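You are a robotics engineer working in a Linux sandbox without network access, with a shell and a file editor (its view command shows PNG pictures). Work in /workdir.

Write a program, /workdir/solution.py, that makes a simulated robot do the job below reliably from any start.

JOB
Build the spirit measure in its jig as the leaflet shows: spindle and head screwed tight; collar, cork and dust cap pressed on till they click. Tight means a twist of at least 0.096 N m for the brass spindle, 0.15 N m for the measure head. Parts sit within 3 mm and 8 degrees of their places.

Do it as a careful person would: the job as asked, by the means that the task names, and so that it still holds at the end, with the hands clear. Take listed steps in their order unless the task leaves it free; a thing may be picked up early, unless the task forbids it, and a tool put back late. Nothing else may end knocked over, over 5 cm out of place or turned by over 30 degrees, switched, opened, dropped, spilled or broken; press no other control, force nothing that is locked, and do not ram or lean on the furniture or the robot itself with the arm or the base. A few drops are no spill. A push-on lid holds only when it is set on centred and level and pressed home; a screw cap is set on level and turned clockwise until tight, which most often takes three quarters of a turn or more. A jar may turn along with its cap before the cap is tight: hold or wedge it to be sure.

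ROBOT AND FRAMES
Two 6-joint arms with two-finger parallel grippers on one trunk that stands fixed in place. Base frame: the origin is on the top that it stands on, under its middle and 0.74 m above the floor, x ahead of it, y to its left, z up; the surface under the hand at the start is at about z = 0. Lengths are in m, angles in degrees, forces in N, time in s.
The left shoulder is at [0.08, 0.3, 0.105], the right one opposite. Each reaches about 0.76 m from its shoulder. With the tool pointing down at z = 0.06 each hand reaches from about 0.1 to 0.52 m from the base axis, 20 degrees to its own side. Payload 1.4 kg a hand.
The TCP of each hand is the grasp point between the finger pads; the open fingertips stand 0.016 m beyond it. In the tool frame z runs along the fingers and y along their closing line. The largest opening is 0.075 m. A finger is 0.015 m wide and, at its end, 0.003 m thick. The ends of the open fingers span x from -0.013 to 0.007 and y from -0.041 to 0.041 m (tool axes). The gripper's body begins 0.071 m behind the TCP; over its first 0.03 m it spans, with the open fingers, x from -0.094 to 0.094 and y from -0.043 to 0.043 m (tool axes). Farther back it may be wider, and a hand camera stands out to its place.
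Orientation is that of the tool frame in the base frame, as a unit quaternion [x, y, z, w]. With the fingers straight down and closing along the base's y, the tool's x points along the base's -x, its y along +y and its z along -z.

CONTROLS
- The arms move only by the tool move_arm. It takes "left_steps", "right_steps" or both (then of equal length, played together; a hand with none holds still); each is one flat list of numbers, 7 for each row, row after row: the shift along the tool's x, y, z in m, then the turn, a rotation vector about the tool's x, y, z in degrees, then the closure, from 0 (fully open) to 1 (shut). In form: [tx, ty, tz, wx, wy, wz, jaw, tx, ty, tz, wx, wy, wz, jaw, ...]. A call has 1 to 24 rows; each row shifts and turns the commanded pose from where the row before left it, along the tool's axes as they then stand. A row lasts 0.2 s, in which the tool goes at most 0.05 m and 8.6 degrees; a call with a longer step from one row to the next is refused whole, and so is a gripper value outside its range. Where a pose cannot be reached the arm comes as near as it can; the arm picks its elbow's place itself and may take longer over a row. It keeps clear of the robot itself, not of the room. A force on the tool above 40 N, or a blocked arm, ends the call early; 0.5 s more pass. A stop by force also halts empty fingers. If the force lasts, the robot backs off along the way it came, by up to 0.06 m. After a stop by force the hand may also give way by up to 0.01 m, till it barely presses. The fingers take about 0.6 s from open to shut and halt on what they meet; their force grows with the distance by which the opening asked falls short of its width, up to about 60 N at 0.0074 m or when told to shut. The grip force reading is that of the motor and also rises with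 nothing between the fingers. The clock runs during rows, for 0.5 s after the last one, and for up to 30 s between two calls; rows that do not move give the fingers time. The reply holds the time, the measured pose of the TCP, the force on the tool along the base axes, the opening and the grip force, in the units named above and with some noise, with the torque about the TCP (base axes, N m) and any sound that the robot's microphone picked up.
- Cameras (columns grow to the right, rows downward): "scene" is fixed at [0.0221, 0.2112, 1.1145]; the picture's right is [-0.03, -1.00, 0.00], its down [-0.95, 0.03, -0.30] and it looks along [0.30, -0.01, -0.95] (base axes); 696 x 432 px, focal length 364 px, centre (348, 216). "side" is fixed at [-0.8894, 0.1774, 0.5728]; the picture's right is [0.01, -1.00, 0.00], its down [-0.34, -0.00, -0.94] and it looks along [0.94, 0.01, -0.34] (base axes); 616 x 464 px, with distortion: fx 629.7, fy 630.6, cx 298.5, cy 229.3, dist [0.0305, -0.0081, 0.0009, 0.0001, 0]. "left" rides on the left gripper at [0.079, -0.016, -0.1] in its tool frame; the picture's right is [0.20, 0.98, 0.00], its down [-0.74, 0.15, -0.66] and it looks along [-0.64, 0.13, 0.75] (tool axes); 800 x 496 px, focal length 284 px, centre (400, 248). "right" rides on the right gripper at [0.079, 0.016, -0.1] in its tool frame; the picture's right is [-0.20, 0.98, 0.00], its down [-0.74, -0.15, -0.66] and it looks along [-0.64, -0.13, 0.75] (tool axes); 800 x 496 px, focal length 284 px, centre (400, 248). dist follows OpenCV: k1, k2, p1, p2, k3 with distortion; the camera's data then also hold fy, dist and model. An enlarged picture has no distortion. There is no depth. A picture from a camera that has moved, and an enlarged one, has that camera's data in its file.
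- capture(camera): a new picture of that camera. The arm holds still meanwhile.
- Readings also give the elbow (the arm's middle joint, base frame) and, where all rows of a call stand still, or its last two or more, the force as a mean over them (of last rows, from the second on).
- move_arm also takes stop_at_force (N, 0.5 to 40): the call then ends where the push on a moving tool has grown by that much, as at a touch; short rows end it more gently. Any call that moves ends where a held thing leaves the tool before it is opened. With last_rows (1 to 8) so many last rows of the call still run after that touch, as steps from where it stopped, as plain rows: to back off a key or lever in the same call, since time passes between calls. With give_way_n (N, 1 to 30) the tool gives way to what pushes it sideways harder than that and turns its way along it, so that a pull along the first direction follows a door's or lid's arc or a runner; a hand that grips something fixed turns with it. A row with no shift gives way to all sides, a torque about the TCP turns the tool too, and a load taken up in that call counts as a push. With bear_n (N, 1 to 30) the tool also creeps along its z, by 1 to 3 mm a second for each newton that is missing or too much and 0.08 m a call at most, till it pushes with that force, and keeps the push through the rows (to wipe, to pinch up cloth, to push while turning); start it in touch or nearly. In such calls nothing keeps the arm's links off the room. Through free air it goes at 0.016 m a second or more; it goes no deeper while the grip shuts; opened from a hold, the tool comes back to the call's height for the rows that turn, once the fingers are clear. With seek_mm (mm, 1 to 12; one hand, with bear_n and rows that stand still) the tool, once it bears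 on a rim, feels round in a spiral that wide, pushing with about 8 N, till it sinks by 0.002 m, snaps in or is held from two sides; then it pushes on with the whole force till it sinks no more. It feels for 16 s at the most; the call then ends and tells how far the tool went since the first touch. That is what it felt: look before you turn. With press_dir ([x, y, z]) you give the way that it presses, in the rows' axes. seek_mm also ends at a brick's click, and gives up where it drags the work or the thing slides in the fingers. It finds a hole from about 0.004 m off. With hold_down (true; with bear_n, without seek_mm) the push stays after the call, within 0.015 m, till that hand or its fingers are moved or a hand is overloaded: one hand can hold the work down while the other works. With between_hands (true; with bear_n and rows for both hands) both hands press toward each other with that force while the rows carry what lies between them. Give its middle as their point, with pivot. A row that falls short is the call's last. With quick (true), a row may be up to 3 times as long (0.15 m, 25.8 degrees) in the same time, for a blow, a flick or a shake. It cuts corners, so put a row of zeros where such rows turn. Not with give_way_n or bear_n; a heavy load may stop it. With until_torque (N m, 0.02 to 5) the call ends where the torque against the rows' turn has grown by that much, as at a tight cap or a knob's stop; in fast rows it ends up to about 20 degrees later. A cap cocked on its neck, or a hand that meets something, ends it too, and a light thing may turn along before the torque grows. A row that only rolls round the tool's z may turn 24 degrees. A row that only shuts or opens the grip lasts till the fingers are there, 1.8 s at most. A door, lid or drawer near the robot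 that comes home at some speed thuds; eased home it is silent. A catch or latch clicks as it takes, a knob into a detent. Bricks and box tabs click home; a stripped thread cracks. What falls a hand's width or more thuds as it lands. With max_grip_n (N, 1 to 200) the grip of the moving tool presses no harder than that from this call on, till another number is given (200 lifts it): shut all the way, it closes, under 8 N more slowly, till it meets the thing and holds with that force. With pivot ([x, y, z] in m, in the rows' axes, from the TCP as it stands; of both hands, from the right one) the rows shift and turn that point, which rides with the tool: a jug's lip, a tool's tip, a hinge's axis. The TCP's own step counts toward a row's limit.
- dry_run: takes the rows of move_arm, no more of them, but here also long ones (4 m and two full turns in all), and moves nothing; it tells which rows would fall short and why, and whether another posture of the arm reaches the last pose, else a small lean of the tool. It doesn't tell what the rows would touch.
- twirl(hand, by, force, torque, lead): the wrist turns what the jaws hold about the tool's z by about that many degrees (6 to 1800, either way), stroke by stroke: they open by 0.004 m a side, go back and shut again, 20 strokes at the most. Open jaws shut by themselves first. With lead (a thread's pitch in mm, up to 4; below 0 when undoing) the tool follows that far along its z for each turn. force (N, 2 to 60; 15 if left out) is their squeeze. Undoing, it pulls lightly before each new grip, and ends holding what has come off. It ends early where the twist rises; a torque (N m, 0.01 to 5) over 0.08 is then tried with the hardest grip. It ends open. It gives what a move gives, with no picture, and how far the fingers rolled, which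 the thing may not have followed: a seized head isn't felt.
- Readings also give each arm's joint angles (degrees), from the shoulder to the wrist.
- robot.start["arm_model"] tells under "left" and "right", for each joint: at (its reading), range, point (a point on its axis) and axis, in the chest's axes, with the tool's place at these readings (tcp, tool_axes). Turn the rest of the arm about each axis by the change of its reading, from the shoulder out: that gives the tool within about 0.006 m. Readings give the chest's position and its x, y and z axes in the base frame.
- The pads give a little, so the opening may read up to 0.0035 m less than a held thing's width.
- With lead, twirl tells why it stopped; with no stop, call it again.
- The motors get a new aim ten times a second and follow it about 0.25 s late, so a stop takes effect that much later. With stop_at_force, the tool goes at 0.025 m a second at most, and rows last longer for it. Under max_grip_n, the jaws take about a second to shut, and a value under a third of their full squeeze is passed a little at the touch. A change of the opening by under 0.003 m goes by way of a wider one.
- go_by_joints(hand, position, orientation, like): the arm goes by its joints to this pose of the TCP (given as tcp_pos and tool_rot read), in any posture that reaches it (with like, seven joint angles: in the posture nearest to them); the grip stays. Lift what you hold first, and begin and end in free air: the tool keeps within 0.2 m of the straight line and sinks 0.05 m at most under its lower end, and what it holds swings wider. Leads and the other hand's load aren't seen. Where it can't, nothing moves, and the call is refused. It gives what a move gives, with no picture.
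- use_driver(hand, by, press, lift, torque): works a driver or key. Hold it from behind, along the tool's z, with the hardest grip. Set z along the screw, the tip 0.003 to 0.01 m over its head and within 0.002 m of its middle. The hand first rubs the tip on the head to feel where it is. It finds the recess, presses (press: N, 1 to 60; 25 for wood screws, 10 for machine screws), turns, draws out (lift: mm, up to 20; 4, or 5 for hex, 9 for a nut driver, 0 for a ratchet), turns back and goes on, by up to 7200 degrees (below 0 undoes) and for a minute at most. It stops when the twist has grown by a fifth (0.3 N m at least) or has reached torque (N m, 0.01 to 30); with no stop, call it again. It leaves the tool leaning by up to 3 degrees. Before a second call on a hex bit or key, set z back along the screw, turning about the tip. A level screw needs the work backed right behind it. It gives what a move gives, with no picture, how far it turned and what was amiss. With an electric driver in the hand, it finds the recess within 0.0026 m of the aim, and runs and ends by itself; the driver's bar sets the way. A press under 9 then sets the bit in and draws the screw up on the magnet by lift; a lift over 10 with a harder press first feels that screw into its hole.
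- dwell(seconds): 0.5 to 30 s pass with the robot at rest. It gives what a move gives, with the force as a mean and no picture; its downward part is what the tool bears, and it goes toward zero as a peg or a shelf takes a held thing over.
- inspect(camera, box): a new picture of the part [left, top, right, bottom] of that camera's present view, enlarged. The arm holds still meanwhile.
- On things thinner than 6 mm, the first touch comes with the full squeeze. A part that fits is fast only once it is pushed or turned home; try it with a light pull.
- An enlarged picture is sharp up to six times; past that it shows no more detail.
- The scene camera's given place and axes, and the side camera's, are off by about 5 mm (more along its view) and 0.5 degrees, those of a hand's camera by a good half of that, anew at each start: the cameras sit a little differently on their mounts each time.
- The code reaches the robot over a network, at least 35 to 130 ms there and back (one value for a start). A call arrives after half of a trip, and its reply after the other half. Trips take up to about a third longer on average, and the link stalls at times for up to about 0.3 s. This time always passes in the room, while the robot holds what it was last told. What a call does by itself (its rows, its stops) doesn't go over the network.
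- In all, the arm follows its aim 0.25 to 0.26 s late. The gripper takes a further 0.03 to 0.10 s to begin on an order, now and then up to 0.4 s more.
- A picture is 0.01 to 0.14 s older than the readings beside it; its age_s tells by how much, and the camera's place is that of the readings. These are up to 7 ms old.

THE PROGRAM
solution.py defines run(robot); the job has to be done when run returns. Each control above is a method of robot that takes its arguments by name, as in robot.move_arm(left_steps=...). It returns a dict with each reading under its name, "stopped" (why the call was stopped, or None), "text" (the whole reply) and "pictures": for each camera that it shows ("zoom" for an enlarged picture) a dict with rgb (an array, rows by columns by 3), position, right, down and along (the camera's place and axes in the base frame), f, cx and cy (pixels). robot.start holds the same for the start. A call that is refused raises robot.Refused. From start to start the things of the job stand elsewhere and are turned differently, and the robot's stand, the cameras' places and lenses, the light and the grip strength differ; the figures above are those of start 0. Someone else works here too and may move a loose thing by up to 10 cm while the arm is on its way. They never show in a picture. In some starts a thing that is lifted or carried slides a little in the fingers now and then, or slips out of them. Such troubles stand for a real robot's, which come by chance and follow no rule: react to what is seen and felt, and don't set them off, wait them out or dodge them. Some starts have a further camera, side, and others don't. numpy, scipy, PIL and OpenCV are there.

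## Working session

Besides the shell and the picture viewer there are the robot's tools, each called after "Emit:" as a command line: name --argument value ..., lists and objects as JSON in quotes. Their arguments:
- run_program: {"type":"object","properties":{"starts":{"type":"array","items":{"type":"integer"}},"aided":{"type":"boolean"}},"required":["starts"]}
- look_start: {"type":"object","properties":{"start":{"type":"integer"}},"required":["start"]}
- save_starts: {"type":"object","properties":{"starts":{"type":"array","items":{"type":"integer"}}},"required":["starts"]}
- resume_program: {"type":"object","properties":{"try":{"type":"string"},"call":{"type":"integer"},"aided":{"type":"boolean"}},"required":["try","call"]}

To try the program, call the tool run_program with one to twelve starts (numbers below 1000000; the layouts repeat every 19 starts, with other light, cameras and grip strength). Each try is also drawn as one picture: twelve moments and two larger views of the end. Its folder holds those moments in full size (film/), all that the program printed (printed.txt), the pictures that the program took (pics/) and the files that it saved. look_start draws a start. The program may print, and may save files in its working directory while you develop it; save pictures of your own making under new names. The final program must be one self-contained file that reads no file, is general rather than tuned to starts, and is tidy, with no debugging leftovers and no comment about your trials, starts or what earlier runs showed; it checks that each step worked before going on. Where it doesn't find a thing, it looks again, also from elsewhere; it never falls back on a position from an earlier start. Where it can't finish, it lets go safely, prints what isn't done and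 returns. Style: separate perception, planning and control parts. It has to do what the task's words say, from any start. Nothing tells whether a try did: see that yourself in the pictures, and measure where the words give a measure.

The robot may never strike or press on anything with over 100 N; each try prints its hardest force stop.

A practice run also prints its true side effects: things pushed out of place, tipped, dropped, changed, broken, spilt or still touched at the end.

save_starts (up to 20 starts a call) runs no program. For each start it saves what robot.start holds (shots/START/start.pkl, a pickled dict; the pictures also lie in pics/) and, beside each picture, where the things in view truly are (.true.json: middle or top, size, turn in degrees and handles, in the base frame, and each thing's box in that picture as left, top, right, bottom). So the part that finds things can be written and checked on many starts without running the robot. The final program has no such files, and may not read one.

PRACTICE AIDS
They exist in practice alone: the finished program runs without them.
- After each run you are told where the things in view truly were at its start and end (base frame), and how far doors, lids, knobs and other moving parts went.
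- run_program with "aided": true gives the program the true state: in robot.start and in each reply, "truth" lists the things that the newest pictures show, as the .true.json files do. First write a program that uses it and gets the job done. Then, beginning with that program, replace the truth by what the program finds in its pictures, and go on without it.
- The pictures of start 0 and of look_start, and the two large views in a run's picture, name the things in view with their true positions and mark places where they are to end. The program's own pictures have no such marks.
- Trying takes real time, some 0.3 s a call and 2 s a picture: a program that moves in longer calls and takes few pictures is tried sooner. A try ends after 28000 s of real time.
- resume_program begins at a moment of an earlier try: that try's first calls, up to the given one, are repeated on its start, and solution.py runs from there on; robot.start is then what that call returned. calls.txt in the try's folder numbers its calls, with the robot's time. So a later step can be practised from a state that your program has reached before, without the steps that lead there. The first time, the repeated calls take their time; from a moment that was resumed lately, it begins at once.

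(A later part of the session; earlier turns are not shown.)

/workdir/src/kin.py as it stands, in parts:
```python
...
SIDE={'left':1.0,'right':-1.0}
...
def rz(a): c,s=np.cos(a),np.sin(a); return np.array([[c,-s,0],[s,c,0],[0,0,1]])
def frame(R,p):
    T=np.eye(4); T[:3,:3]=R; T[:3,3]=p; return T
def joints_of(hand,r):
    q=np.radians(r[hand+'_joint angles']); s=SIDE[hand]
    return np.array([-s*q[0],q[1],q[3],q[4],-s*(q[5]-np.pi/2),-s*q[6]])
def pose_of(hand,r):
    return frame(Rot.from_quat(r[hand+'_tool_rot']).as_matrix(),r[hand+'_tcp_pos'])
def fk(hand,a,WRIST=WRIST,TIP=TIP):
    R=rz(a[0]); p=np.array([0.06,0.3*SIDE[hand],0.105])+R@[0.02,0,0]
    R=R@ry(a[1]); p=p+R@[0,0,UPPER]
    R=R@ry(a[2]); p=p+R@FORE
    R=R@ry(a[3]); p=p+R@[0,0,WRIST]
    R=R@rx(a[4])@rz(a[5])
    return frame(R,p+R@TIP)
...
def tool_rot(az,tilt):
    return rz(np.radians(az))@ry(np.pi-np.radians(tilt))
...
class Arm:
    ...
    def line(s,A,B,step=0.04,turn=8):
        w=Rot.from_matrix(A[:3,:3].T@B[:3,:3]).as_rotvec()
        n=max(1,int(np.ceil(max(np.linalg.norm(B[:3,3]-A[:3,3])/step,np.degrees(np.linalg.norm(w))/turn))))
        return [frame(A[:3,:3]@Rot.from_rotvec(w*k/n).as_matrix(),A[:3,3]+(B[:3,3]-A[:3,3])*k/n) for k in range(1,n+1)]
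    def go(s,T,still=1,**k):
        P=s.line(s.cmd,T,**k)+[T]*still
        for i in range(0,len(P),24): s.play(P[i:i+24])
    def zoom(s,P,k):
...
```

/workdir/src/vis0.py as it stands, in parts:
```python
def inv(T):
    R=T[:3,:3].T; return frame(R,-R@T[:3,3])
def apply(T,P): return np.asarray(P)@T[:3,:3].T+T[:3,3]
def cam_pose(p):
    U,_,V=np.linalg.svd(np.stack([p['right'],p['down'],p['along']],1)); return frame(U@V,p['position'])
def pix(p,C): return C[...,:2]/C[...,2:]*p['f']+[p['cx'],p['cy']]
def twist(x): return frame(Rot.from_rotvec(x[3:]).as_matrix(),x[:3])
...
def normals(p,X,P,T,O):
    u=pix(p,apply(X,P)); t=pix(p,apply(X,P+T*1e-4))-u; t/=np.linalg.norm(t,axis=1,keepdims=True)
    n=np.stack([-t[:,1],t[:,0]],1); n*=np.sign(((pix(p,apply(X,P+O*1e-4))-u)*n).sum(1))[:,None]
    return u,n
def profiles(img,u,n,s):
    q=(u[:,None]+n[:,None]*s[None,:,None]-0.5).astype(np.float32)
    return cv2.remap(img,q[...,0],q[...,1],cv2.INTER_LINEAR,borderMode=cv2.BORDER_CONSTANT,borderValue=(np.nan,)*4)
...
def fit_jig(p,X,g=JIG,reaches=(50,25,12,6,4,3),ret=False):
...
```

View /workdir/tmp/a.png

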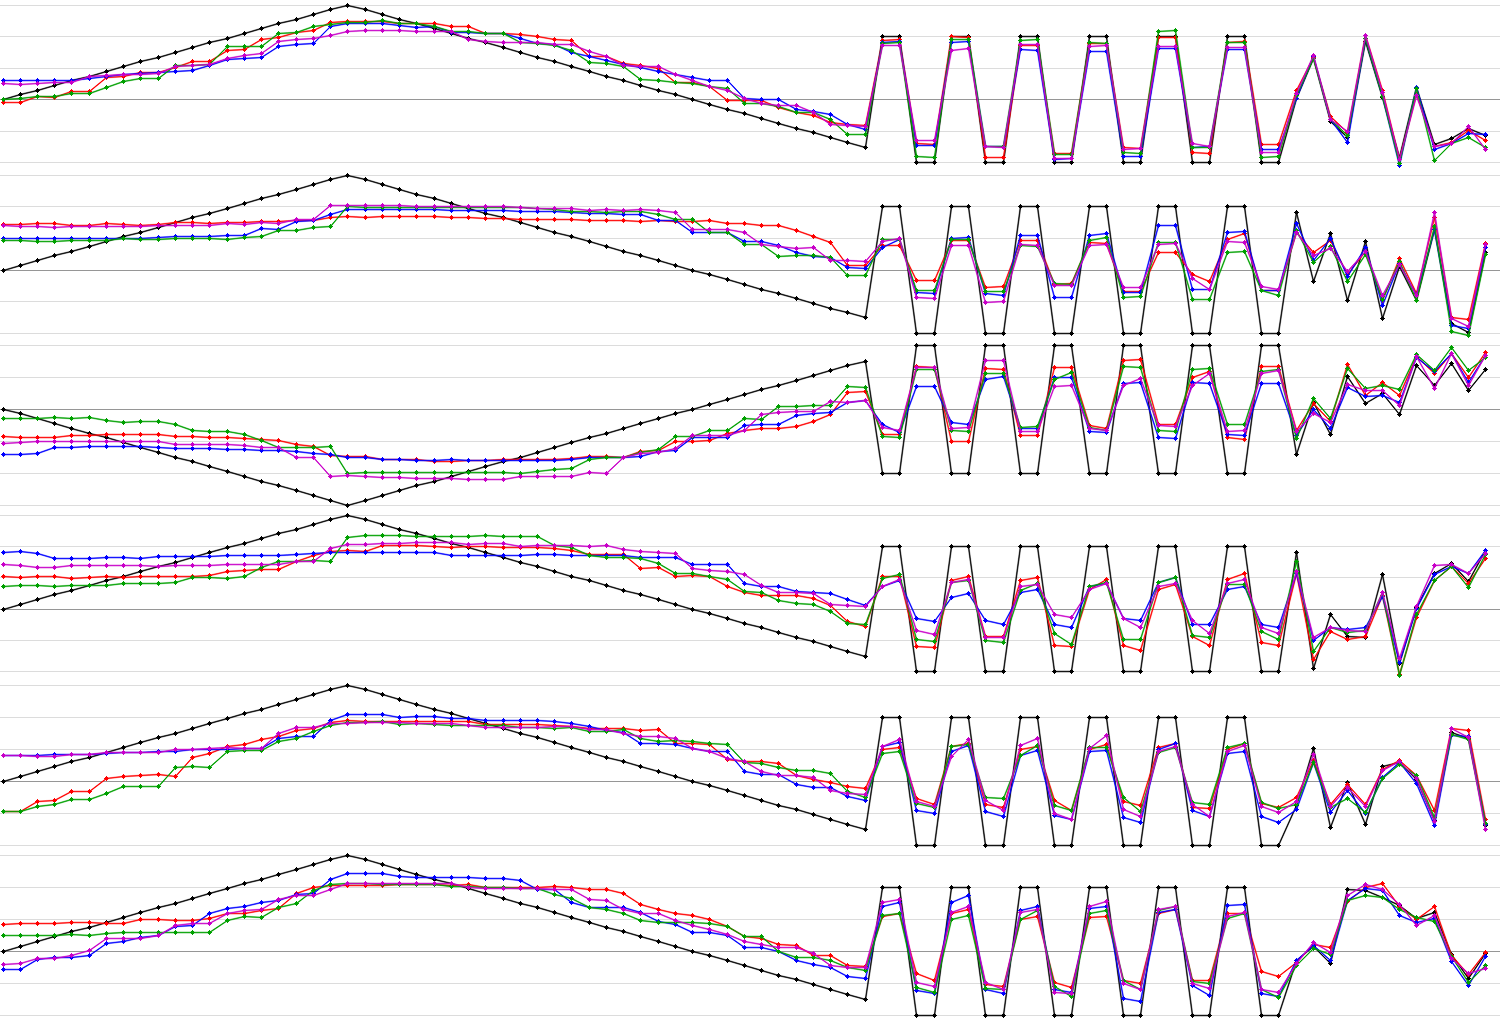

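```bash
cd /workdir
python3 - <<'EOF'
exec(open('src/kin.py').read()); exec(open('src/vis0.py').read())
np.set_printoptions(precision=5)
for h in SIDE:
    M=[]
    for s in range(38):
        d=pickle.load(open(f'shots/{s}/start.pkl','rb')); M.append(inv(pose_of(h,d))@cam_pose(d['pictures'][h]))
    M=np.array(M); print(h,M.mean(0)[:3],M.std(0)[:3])
EOF
cat > tmp/exp4.py <<'EOF'
def run(robot):
    A=Arm(robot,'right'); B=Arm(robot,'left'); out=[]
    def pic(X,P,k,tag):
        X.zoom(P,k); out.append(dict(tag=tag,pic=X.log[-1]['pic'],hand=X.hand,r={k:v for k,v in robot.dwell(seconds=.5).items() if k not in('pictures','truth')}))
    B.go(frame(tool_rot(-50,35),[0.22,0.08,0.12]))
    A.go(frame(tool_rot(40,10),[0.30,-0.10,0.11]))
    J=np.array([0.316,-0.052,0.01])
    for daz,jaw in ((0,0),(0,1),(-90,0),(-90,1),(-45,.5),(45,.5)):
        A.jaw=jaw; A.go(frame(tool_rot(40+daz,0),[0.30,-0.09,0.10]),still=4)
        p=pose_of('right',A.r)[:3,3]
        pic(B,p+[0,0,.02],2.2,'obs'); pic(B,J,2.5,'obsjig'); pic(A,J,1.5,'ownjig')
    for jaw in (0,.25,.5,.75,1):
        A.jaw=jaw; A.go(frame(tool_rot(0,0),[0.25,-0.25,0.12]),still=4)
        pic(A,pose_of('right',A.r)[:3,3],2.5,'own')
        print(jaw,A.r['right_gripper_width'],A.r['right_finger_force'])
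    pickle.dump(out,open('log.pkl','wb'))
EOF
cat src/kin.py tmp/exp4.py > solution.py
```

```text
left [[ 0.20271 -0.73879 -0.64273  0.07866]
 [ 0.97924  0.15273  0.13329 -0.01631]
 [-0.00031 -0.6564   0.75441 -0.10055]] [[0.00115 0.00074 0.00073 0.00029]
 [0.00024 0.00102 0.00125 0.00037]
 [0.00117 0.00073 0.00064 0.00021]]
right [[-0.20291 -0.73882 -0.64262  0.07866]
 [ 0.9792  -0.15291 -0.13338  0.01623]
 [ 0.00028 -0.65632  0.75448 -0.10169]] [[0.00137 0.00074 0.0009  0.00064]
 [0.00028 0.00123 0.00137 0.00079]
 [0.00113 0.00093 0.00081 0.00024]]
```

Emit:
run_program --starts '[4]'

```text
start 4: the program ran to its end; ended at 58 s after 59 calls; force stops 0; side effects: none; picture: runs/008_start4/film.png
truly, at the start (base frame, m): push bar middle [0.432, 0.032, 0.025], turned -139.0 degrees; return spring middle [0.204, -0.044, 0.009], turned -30.0 degrees; chrome housing middle [0.261, 0.321, 0.011], turned -65.0 degrees; red seal middle [0.266, 0.13, 0.015], turned -98.0 degrees; sight tube middle [0.244, -0.356, 0.017], turned 100.0 degrees; green seal middle [0.276, 0.204, 0.015], turned -98.0 degrees; brass spindle middle [0.259, -0.169, 0.027], turned -167.0 degrees; measure head middle [0.35, -0.202, 0.031], turned 87.0 degrees; copper collar middle [0.394, -0.098, 0.006], turned 32.0 degrees; tapered cork middle [0.297, -0.314, 0.014], turned 86.0 degrees; dust cap middle [0.249, -0.063, 0.007], turned -151.0 degrees; seal rest middle [0.271, 0.167, 0.006], turned -98.0 degrees; leaflet middle [0.6, 0.031, 0.133], turned -92.0 degrees
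truly, at the end (base frame, m): push bar middle [0.432, 0.032, 0.025], turned -139.0 degrees; return spring middle [0.204, -0.044, 0.009], turned -30.0 degrees; chrome housing middle [0.261, 0.321, 0.011], turned -65.0 degrees; red seal middle [0.266, 0.13, 0.015], turned -98.0 degrees; sight tube middle [0.244, -0.356, 0.017], turned 100.0 degrees; green seal middle [0.276, 0.204, 0.015], turned -98.0 degrees; brass spindle middle [0.259, -0.169, 0.027], turned -167.0 degrees; measure head middle [0.35, -0.202, 0.031], turned 87.0 degrees; copper collar middle [0.394, -0.098, 0.006], turned 32.0 degrees; tapered cork middle [0.297, -0.314, 0.014], turned 86.0 degrees; dust cap middle [0.249, -0.063, 0.007], turned -151.0 degrees; seal rest middle [0.271, 0.167, 0.006], turned -98.0 degrees; leaflet middle [0.6, 0.031, 0.133], turned -92.0 degrees
0 0.075 0.0
0.25 0.0556 0.0
0.5 0.0381 0.1
0.75 0.0189 0.0
1 0.0 44.5
```

```bash
cd /workdir; python3 - <<'EOF'
import pickle,cv2,numpy as np
L=pickle.load(open('runs/008_start4/log.pkl','rb'))
ims=[cv2.resize(np.clip((e['pic']['rgb'][::-1,::-1]/255.)**.6*255,0,255).astype(np.uint8),None,fx=.65,fy=.65,interpolation=cv2.INTER_AREA) for e in L if e['tag']=='obs']
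o=[e for e in L if e['tag']=='own']
ims+=[cv2.resize(np.clip((e['pic']['rgb'][::-1,::-1]/255.)**.6*255,0,255).astype(np.uint8),None,fx=.65,fy=.65,interpolation=cv2.INTER_AREA) for e in o[::2]]
cv2.imwrite('tmp/a.png',np.vstack([np.hstack(ims[i:i+3]) for i in range(0,9,3)])[...,::-1])
EOF
```

```text
(no output)
```

View /workdir/tmp/a.png

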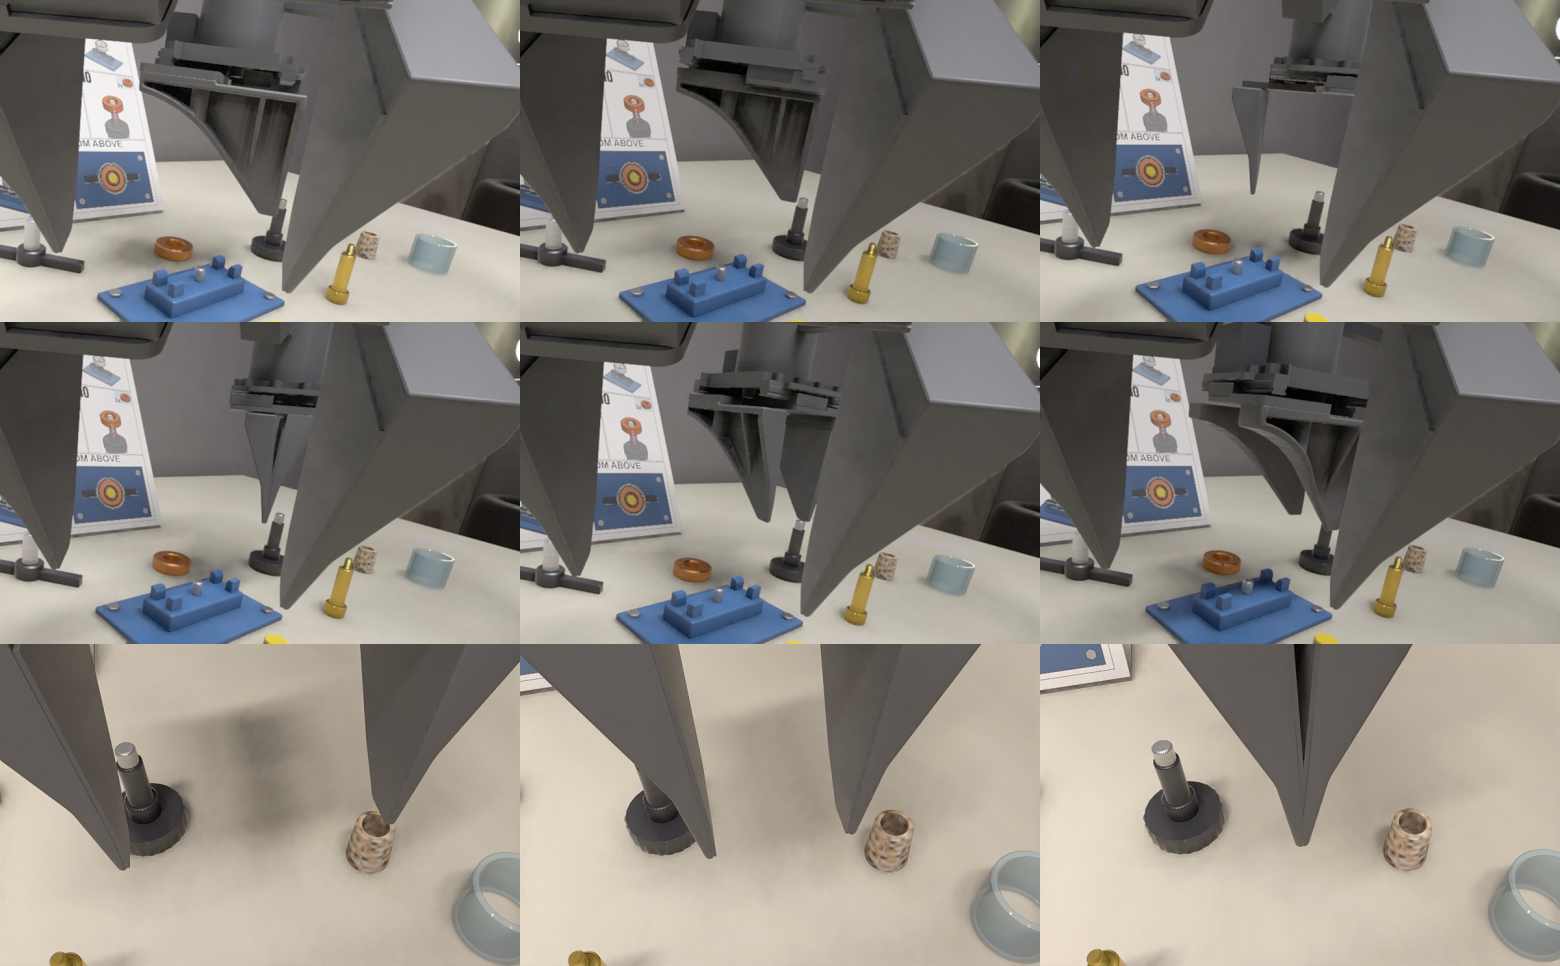

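```bash
cd /workdir; python3 - <<'EOF'
exec(open('src/kin.py').read()); exec(open('src/vis0.py').read())
L=pickle.load(open('runs/008_start4/log.pkl','rb'))
for e in L:
    if e['tag']=='obsjig': continue
    h=e['hand']; M=inv(pose_of(h,e['r']))@cam_pose(e['pic']); M2=inv(fk(h,joints_of(h,e['r'])))@cam_pose(e['pic'])
    print(h,e['tag'],M[:3,3]*1000,Rot.from_matrix(M[:3,:3]).as_rotvec(degrees=True),M2[:3,3]*1000,np.degrees(joints_of(h,e['r'])))
for s in range(0,38,2):
    d=pickle.load(open(f'shots/{s}/start.pkl','rb')); print(s,[ (inv(pose_of(h,d))@cam_pose(d['pictures'][h]))[:3,3]*1000 for h in SIDE])
EOF
```

```text
left obs [  78.94  -16.39 -100.49] [-34.26 -27.98  74.67] [  78.91  -16.11 -100.73] [-54.6 -21.6 126.9  40.9  -1.8  -3.4]
right ownjig [  78.4    15.97 -101.21] [-29.45 -36.14  96.94] [  78.31   15.89 -101.39] [40.5 19.1 87.7 72.2 -1.1  0.3]
left obs [  78.9   -16.25 -100.58] [-34.24 -27.95  74.69] [  78.98  -16.36 -100.53] [-54.6 -21.7 127.   40.9  -1.9  -3.4]
right ownjig [  78.17   15.83 -101.47] [-29.42 -36.14  96.83] [  77.9    15.96 -101.41] [40.6 19.1 87.6 72.2 -0.9  0.4]
left obs [  78.67  -16.43 -100.64] [-34.27 -27.88  74.62] [  78.62  -16.42 -100.94] [-54.6 -21.7 127.2  40.8  -1.9  -3.4]
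right ownjig [  78.14   16.44 -101.58] [-29.4  -36.12  96.79] [  77.92   16.68 -101.31] [33.6 12.1 97.7 71.9 -0.9 82.3]
left obs [  78.49  -16.49 -100.77] [-34.27 -27.87  74.63] [  78.96  -16.25 -100.54] [-54.7 -21.8 127.2  40.8  -1.9  -3.4]
right ownjig [  78.3   16.8 -101.4] [-29.4  -36.29  96.74] [  77.81   16.76 -101.48] [33.6 12.1 97.8 71.9 -0.9 82.8]
left obs [  78.5   -16.43 -100.89] [-34.27 -27.85  74.64] [  78.81  -16.3  -100.67] [-54.7 -21.8 127.3  40.8  -1.9  -3.4]
right ownjig [  77.8    16.15 -101.6 ] [-29.28 -36.16  96.81] [  77.78   15.85 -101.44] [35.7 16.6 90.8 72.1 -0.9 41.8]
left obs [  78.99  -16.19 -100.77] [-34.23 -27.95  74.57] [  78.72  -16.22 -100.73] [-54.7 -21.8 127.4  40.8  -1.9  -3.4]
right ownjig [  78.7    15.66 -101.35] [-29.53 -36.11  96.96] [  78.7    15.31 -101.51] [ 45.6  19.   89.1  72.3  -0.9 -38. ]
right own [  77.69   16.28 -101.42] [-29.4  -36.11  96.85] [  77.69   16.26 -101.14] [ 12.7  -6.1 111.7  73.5  -0.5  11.5]
right own [  77.58   16.48 -101.52] [-29.34 -36.11  96.87] [  77.75   16.42 -101.38] [ 12.6  -6.1 111.8  73.5  -0.5  11.5]
right own [  77.79   16.38 -101.49] [-29.46 -36.1   96.94] [  77.4    16.32 -101.33] [ 12.6  -6.2 111.9  73.5  -0.5  11.5]
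right own [  77.92   16.23 -101.54] [-29.46 -36.12  96.87] [  77.58   16.28 -101.33] [ 12.5  -6.2 111.9  73.6  -0.5  11.5]
right own [  77.62   15.92 -101.44] [-29.44 -36.13  96.89] [  77.68   16.28 -101.33] [ 12.5  -6.2 111.9  73.6  -0.5  11.5]
0 [array([  79.09,  -16.73, -100.43]), array([  78.93,   17.37, -101.76])]
2 [array([  78.42,  -15.98, -100.42]), array([  79.57,   16.14, -101.41])]
4 [array([  78.86,  -16.7 , -100.43]), array([  77.97,   16.  , -101.16])]
6 [array([  78.79,  -16.74, -100.74]), array([  78.44,   17.39, -101.57])]
8 [array([  78.89,  -16.24, -100.54]), array([  78.18,   16.57, -101.51])]
10 [array([  79.26,  -16.2 , -100.85]), array([  77.58,   16.67, -101.61])]
12 [array([  78.15,  -16.4 , -100.64]), array([  79.69,   16.27, -101.88])]
14 [array([  78.26,  -16.22, -100.27]), array([  78.33,   15.7 , -101.29])]
16 [array([  78.68,  -16.18, -100.42]), array([  78.34,   15.52, -101.43])]
18 [array([  78.49,  -16.05, -100.51]), array([  78.98,   15.25, -101.37])]
20 [array([  78.16,  -16.3 , -100.76]), array([  79.37,   16.35, -101.43])]
22 [array([  78.66,  -16.89, -100.58]), array([  78.72,   17.67, -101.58])]
24 [array([  78.44,  -15.32, -100.48]), array([  78.32,   15.12, -102.01])]
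26 [array([  78.63,  -16.36, -100.08]), array([  79.36,   15.78, -101.52])]
28 [array([  78.49,  -15.78, -100.62]), array([  79.29,   15.07, -101.79])]
30 [array([  78.79,  -15.84, -100.4 ]), array([  78.12,   15.69, -102.04])]
32 [array([  78.69,  -15.94, -100.63]), array([  78.61,   15.28, -101.83])]
34 [array([  79.11,  -16.49, -100.45]), array([  78.87,   17.35, -101.74])]
36 [array([  79.03,  -16.72, -100.76]), array([  78.08,   17.26, -101.99])]
```

```bash
cd /workdir; sed -i 's/^JIG=.*/JIG=dict(hx=.065,hy=.040,h=.0063,rho=.0026,bx=.0553,by=.03015,br=.0052,bh=.0086,pr=.004,p0=.021,p1=.029)/' src/vis0.py; cat > tmp/fing.py <<'EOF'
exec(open('src/kin.py').read()); exec(open('src/vis0.py').read())
L=pickle.load(open('runs/008_start4/log.pkl','rb'))
J=frame(rz(np.pi/2),[0.316,-0.052,0])
ims=[]
for k,plane in ((1,'xz'),(3,'yz')):
    o,oj,wj=L[3*k:3*k+3]
    Xo,g,_=fit_jig(oj['pic'],inv(cam_pose(oj['pic']))@J); Xw,g2,_=fit_jig(wj['pic'],inv(cam_pose(wj['pic']))@J); print(g,g2)
    M=inv(pose_of('right',wj['r']))@cam_pose(wj['pic'])
    X=Xo@inv(Xw)@inv(M)
    print(inv(X)[:3,3])
    a,b=np.meshgrid(np.arange(-120,60,.2)/1000,np.arange(-130,30,.2)/1000)
    if plane=='yz': a=a+0.03
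    P=np.stack([a,0*a,b],-1) if plane=='xz' else np.stack([0*a,a,b],-1)
    u=pix(o['pic'],apply(X,P)).astype(np.float32)-.5
    im=cv2.remap(np.clip((o['pic']['rgb']/255.)**.6*255,0,255).astype(np.uint8),u[...,0],u[...,1],cv2.INTER_CUBIC)
    for i in range(0,900,50): cv2.line(im,(i,0),(i,800),(255,0,0),1) if i%100==0 else None; cv2.putText(im,'%d'%round(a[0,i]*1000),(i,795),0,.4,(255,0,0))
    for i in range(50,800,100): cv2.line(im,(0,i),(900,i),(255,0,0),1); cv2.putText(im,'%d'%round(b[i,0]*1000),(0,i-2),0,.4,(255,0,0))
    ims.append(im)
cv2.imwrite('tmp/a.png',np.hstack(ims)[...,::-1])
EOF
python3 tmp/fing.py
```

```text
0.5674603174603174 0.9404761904761905
[-0.02  0.32 -0.06]
0.5436507936507936 0.7857142857142857
[ 0.31  0.02 -0.07]
```

View /workdir/tmp/a.png

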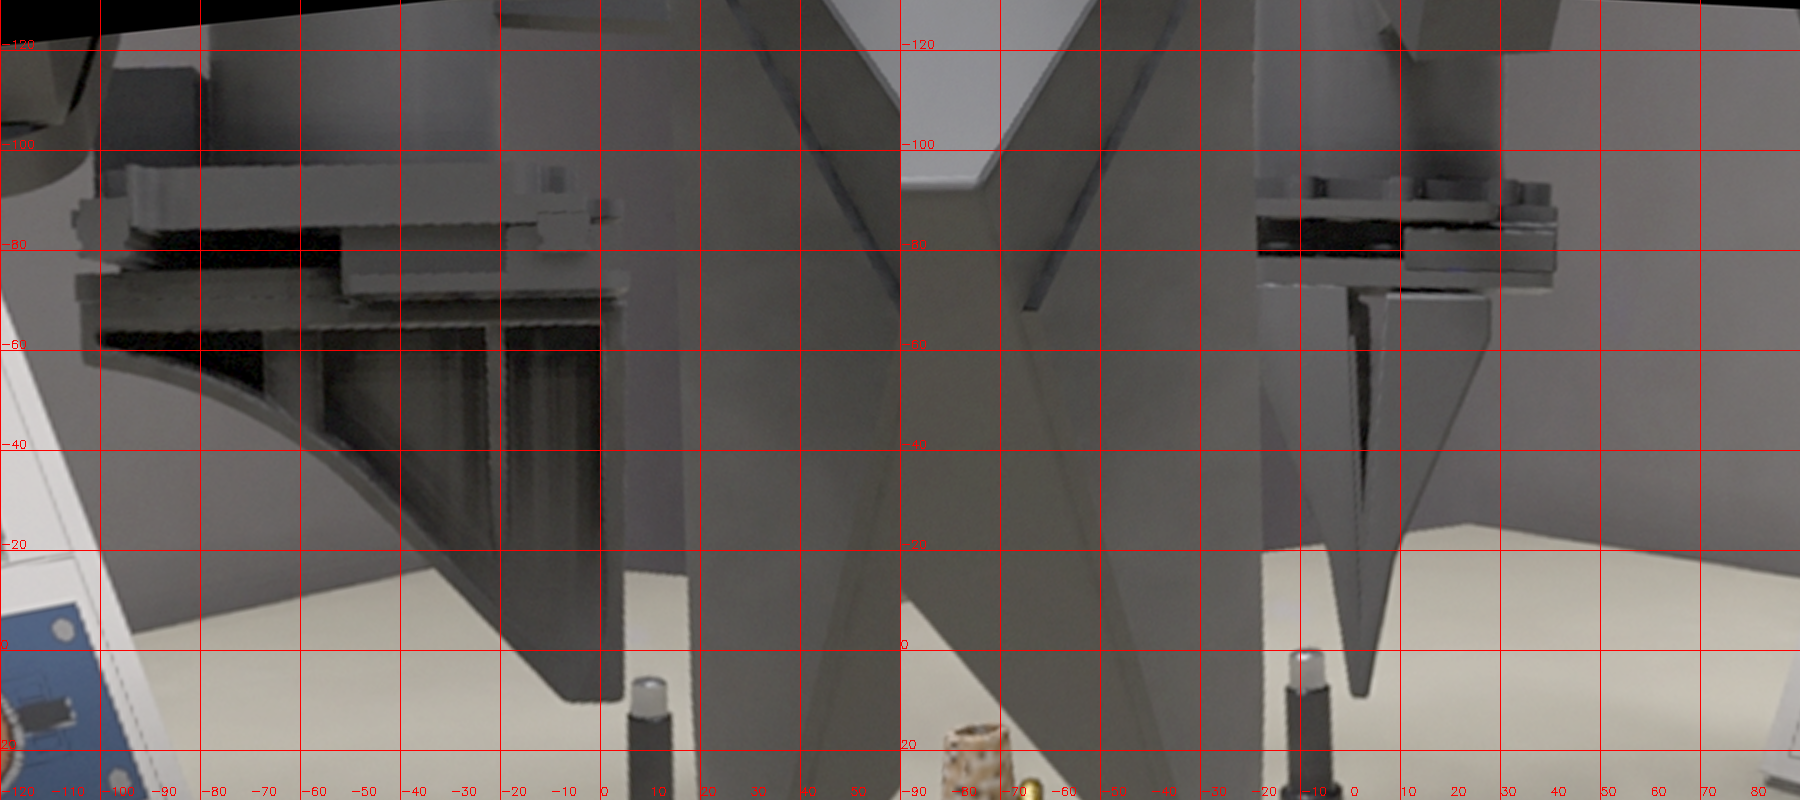

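```bash
cd /workdir
cat > tmp/fing2.py <<'EOF'
exec(open('src/kin.py').read()); exec(open('src/vis0.py').read())
from scipy.optimize import least_squares
L=pickle.load(open('runs/008_start4/log.pkl','rb'))
O_=[e for e in L if e['tag']=='own']
G=dict(xe=5,zt=12,t0=1.5,k=31,t1=7.5,t2=25,wx=12,fx=55,fy=1.0,y0=0)
def finger_edges(eye,w,g):
    P=[];T=[];O=[]
    def seg(a,b,o,n,lo=.1,hi=.9):
        a=np.array(a)/1000;b=np.array(b)/1000
        for t in np.linspace(lo,hi,n): P.append(a+(b-a)*t); T.append((b-a)/np.linalg.norm(b-a)); O.append(o)
    xe,zt=g['xe'],g['zt']
    for s in(-1,1):
        h=w*500+g['y0']
        seg([xe,s*(h+g['t0']),zt],[xe,s*(h+g['t1']),zt-g['k']],[0,s,0],14)
        seg([xe,s*(h+g['t1']),zt-g['k']],[xe,s*(h+g['t2']),zt-72],[0,s,0],14,.1,.6)
        if h-s*eye[1]*1000>8:
            seg([xe-g['wx'],s*h,zt],[xe-g['fx'],s*(h+g['fy']),zt-45],[0,-s,0],14,.08,.8)
            seg([xe,s*h,zt],[xe-g['wx'],s*h,zt],[0,-s,0],5,.25,.75)
        seg([xe,s*h,zt],[xe,s*(h+g['t0']),zt],[0,0,1],2,.35,.65)
    return np.array(P),np.array(T),np.array(O,float)
def meas(p,X,w,g,L):
    img=cv2.GaussianBlur(p['rgb'].astype(np.float32).mean(2),(0,0),1.0)
    P,T,O=finger_edges(inv(X)[:3,3],w,g); u,n=normals(p,X,P,T,O); s=np.arange(-L-1,L+1.1,.5)
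    a=profiles(img,u,n,s); d=np.nan_to_num(a[:,4:]-a[:,:-4]); k=np.clip(d.argmax(1),1,d.shape[1]-2); i=np.arange(len(k))
    y0,y1,y2=d[i,k-1],d[i,k],d[i,k+1]; ok=(y1>15)&(y1>=y0)&(y1>=y2)
    return u+n*(s[2:-2][k]+.25*(y0-y2)/np.minimum(y0-2*y1+y2,-1e-6))[:,None],n,ok
if __name__=='__main__':
    M=np.mean([inv(pose_of('right',e['r']))@cam_pose(e['pic']) for e in O_],0); M=cam_pose(dict(position=M[:3,3],right=M[:3,0],down=M[:3,1],along=M[:3,2]))
    keys=['t0','k','t1','t2','wx','fx','fy','y0']; g=dict(G); X0=inv(M); x=np.zeros(6); ws=[.075,.0559,.0378,.0188,0]
    for Lr in (25,15,8,4,3,3):
        X=X0@twist(x); eye=inv(X)[:3,3]
        obs=[meas(e['pic'],X,w,g,Lr) for e,w in zip(O_,ws)]
        def res(v):
            gg={**g,**dict(zip(keys,v[6:]))}; X=X0@twist(v[:6]/1000); o=[]
            for e,w,(uo,n,ok) in zip(O_,ws,obs): o.append(((pix(e['pic'],apply(X,finger_edges(eye,w,gg)[0]))-uo)*n).sum(1)[ok])
            return np.concatenate(o+[v[3:6]/2,(v[6:]-[G[k] for k in keys])/4])
        o=least_squares(res,np.r_[x*1000,[g[k] for k in keys]],loss='cauchy',f_scale=max(.5,Lr/6)); x=o.x[:6]/1000; g.update(zip(keys,o.x[6:]))
        print(Lr,x*1000,{k:round(float(v),2) for k,v in g.items()},np.median(abs(o.fun)),len(o.fun))
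    ims=[]
    for e,w in list(zip(O_,ws))[::2]:
        im=e['pic']['rgb'].copy(); X=X0@twist(x)
        for q in pix(e['pic'],apply(X,finger_edges(eye,w,g)[0])): cv2.circle(im,tuple(int(v) for v in q),1,(255,0,0),-1)
        ims.append(im[::-1,::-1][:,100:700])
    cv2.imwrite('tmp/a.png',np.hstack(ims)[...,::-1])
    for h in SIDE:
        R=[]
        for s in range(38):
            d=pickle.load(open(f'shots/{s}/start.pkl','rb')); p=d['pictures'][h]; X0=inv(cam_pose(p))@pose_of(h,d); x=np.zeros(3)
            for Lr in (14,7,3,2):
                X=X0@twist(np.r_[x,0,0,0]); uo,n,ok=meas(p,X,.075,g,Lr); P=finger_edges(inv(X)[:3,3],.075,g)[0]
                o=least_squares(lambda v:np.r_[((pix(p,apply(X0,P+v/1000))-uo)*n).sum(1)[ok],v/10],x*1000,loss='cauchy',f_scale=max(.3,Lr/6)); x=o.x/1000
            if (abs(o.fun)<.5).sum()>70: R.append(x*1000)
        R=np.array(R); print(h,len(R),R.mean(0),R.std(0))
EOF
python3 tmp/fing2.py
```

```text
Traceback (most recent call last):
  File "/workdir/tmp/fing2.py", line 37, in <module>
    o=least_squares(res,np.r_[x*1000,[g[k] for k in keys]],loss='cauchy',f_scale=max(.5,Lr/6)); x=o.x[:6]/1000; g.update(zip(keys,o.x[6:]))
  File "/workdir/tmp/fing2.py", line 35, in res
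    for e,w,(uo,n,ok) in zip(O_,ws,obs): o.append(((pix(e['pic'],apply(X,finger_edges(eye,w,gg)[0]))-uo)*n).sum(1)[ok])
                                                    ~~~~~~~~~~~~~~~~~~~~~~~~~~~~~~~~~~~~~~~~~~~~~~~~^~~
ValueError: operands could not be broadcast together with shapes (79,2) (98,2) 
```

View /workdir/tmp/a.png

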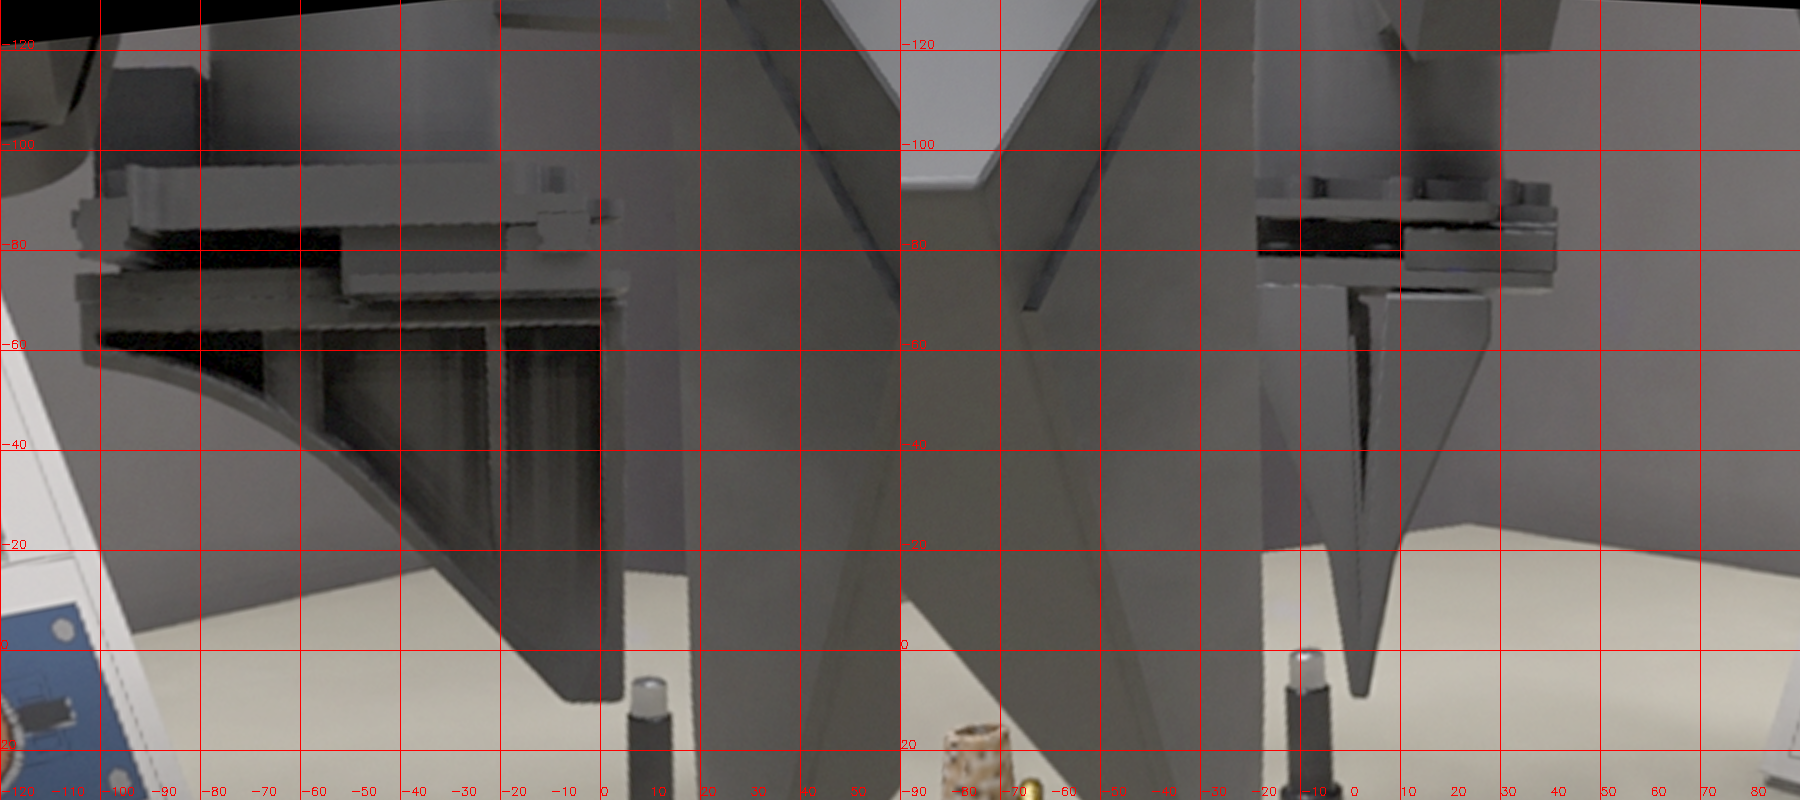

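```bash
cd /workdir; ls; ls src tmp runs
```

```text
pics
runs
shots
solution.py
src
start0
tmp
runs:
002_start17
004_start4
005_start23
005_start4
005_start42
006_start4
007_start10
007_start8
008_start4

src:
kin.py
vis0.py

tmp:
a.png
b.png
cal1.pkl
cal1.py
cal2.py
exp1.py
exp2.py
exp3.py
exp4.py
fing.py
fing2.py
fitkin.py
grid.py
j1.py
kp.py
lay.py
scenes0.png
scenes1.png
scenes2.png
scenes3.png
scenes4.png
v1.py
v2.py
```

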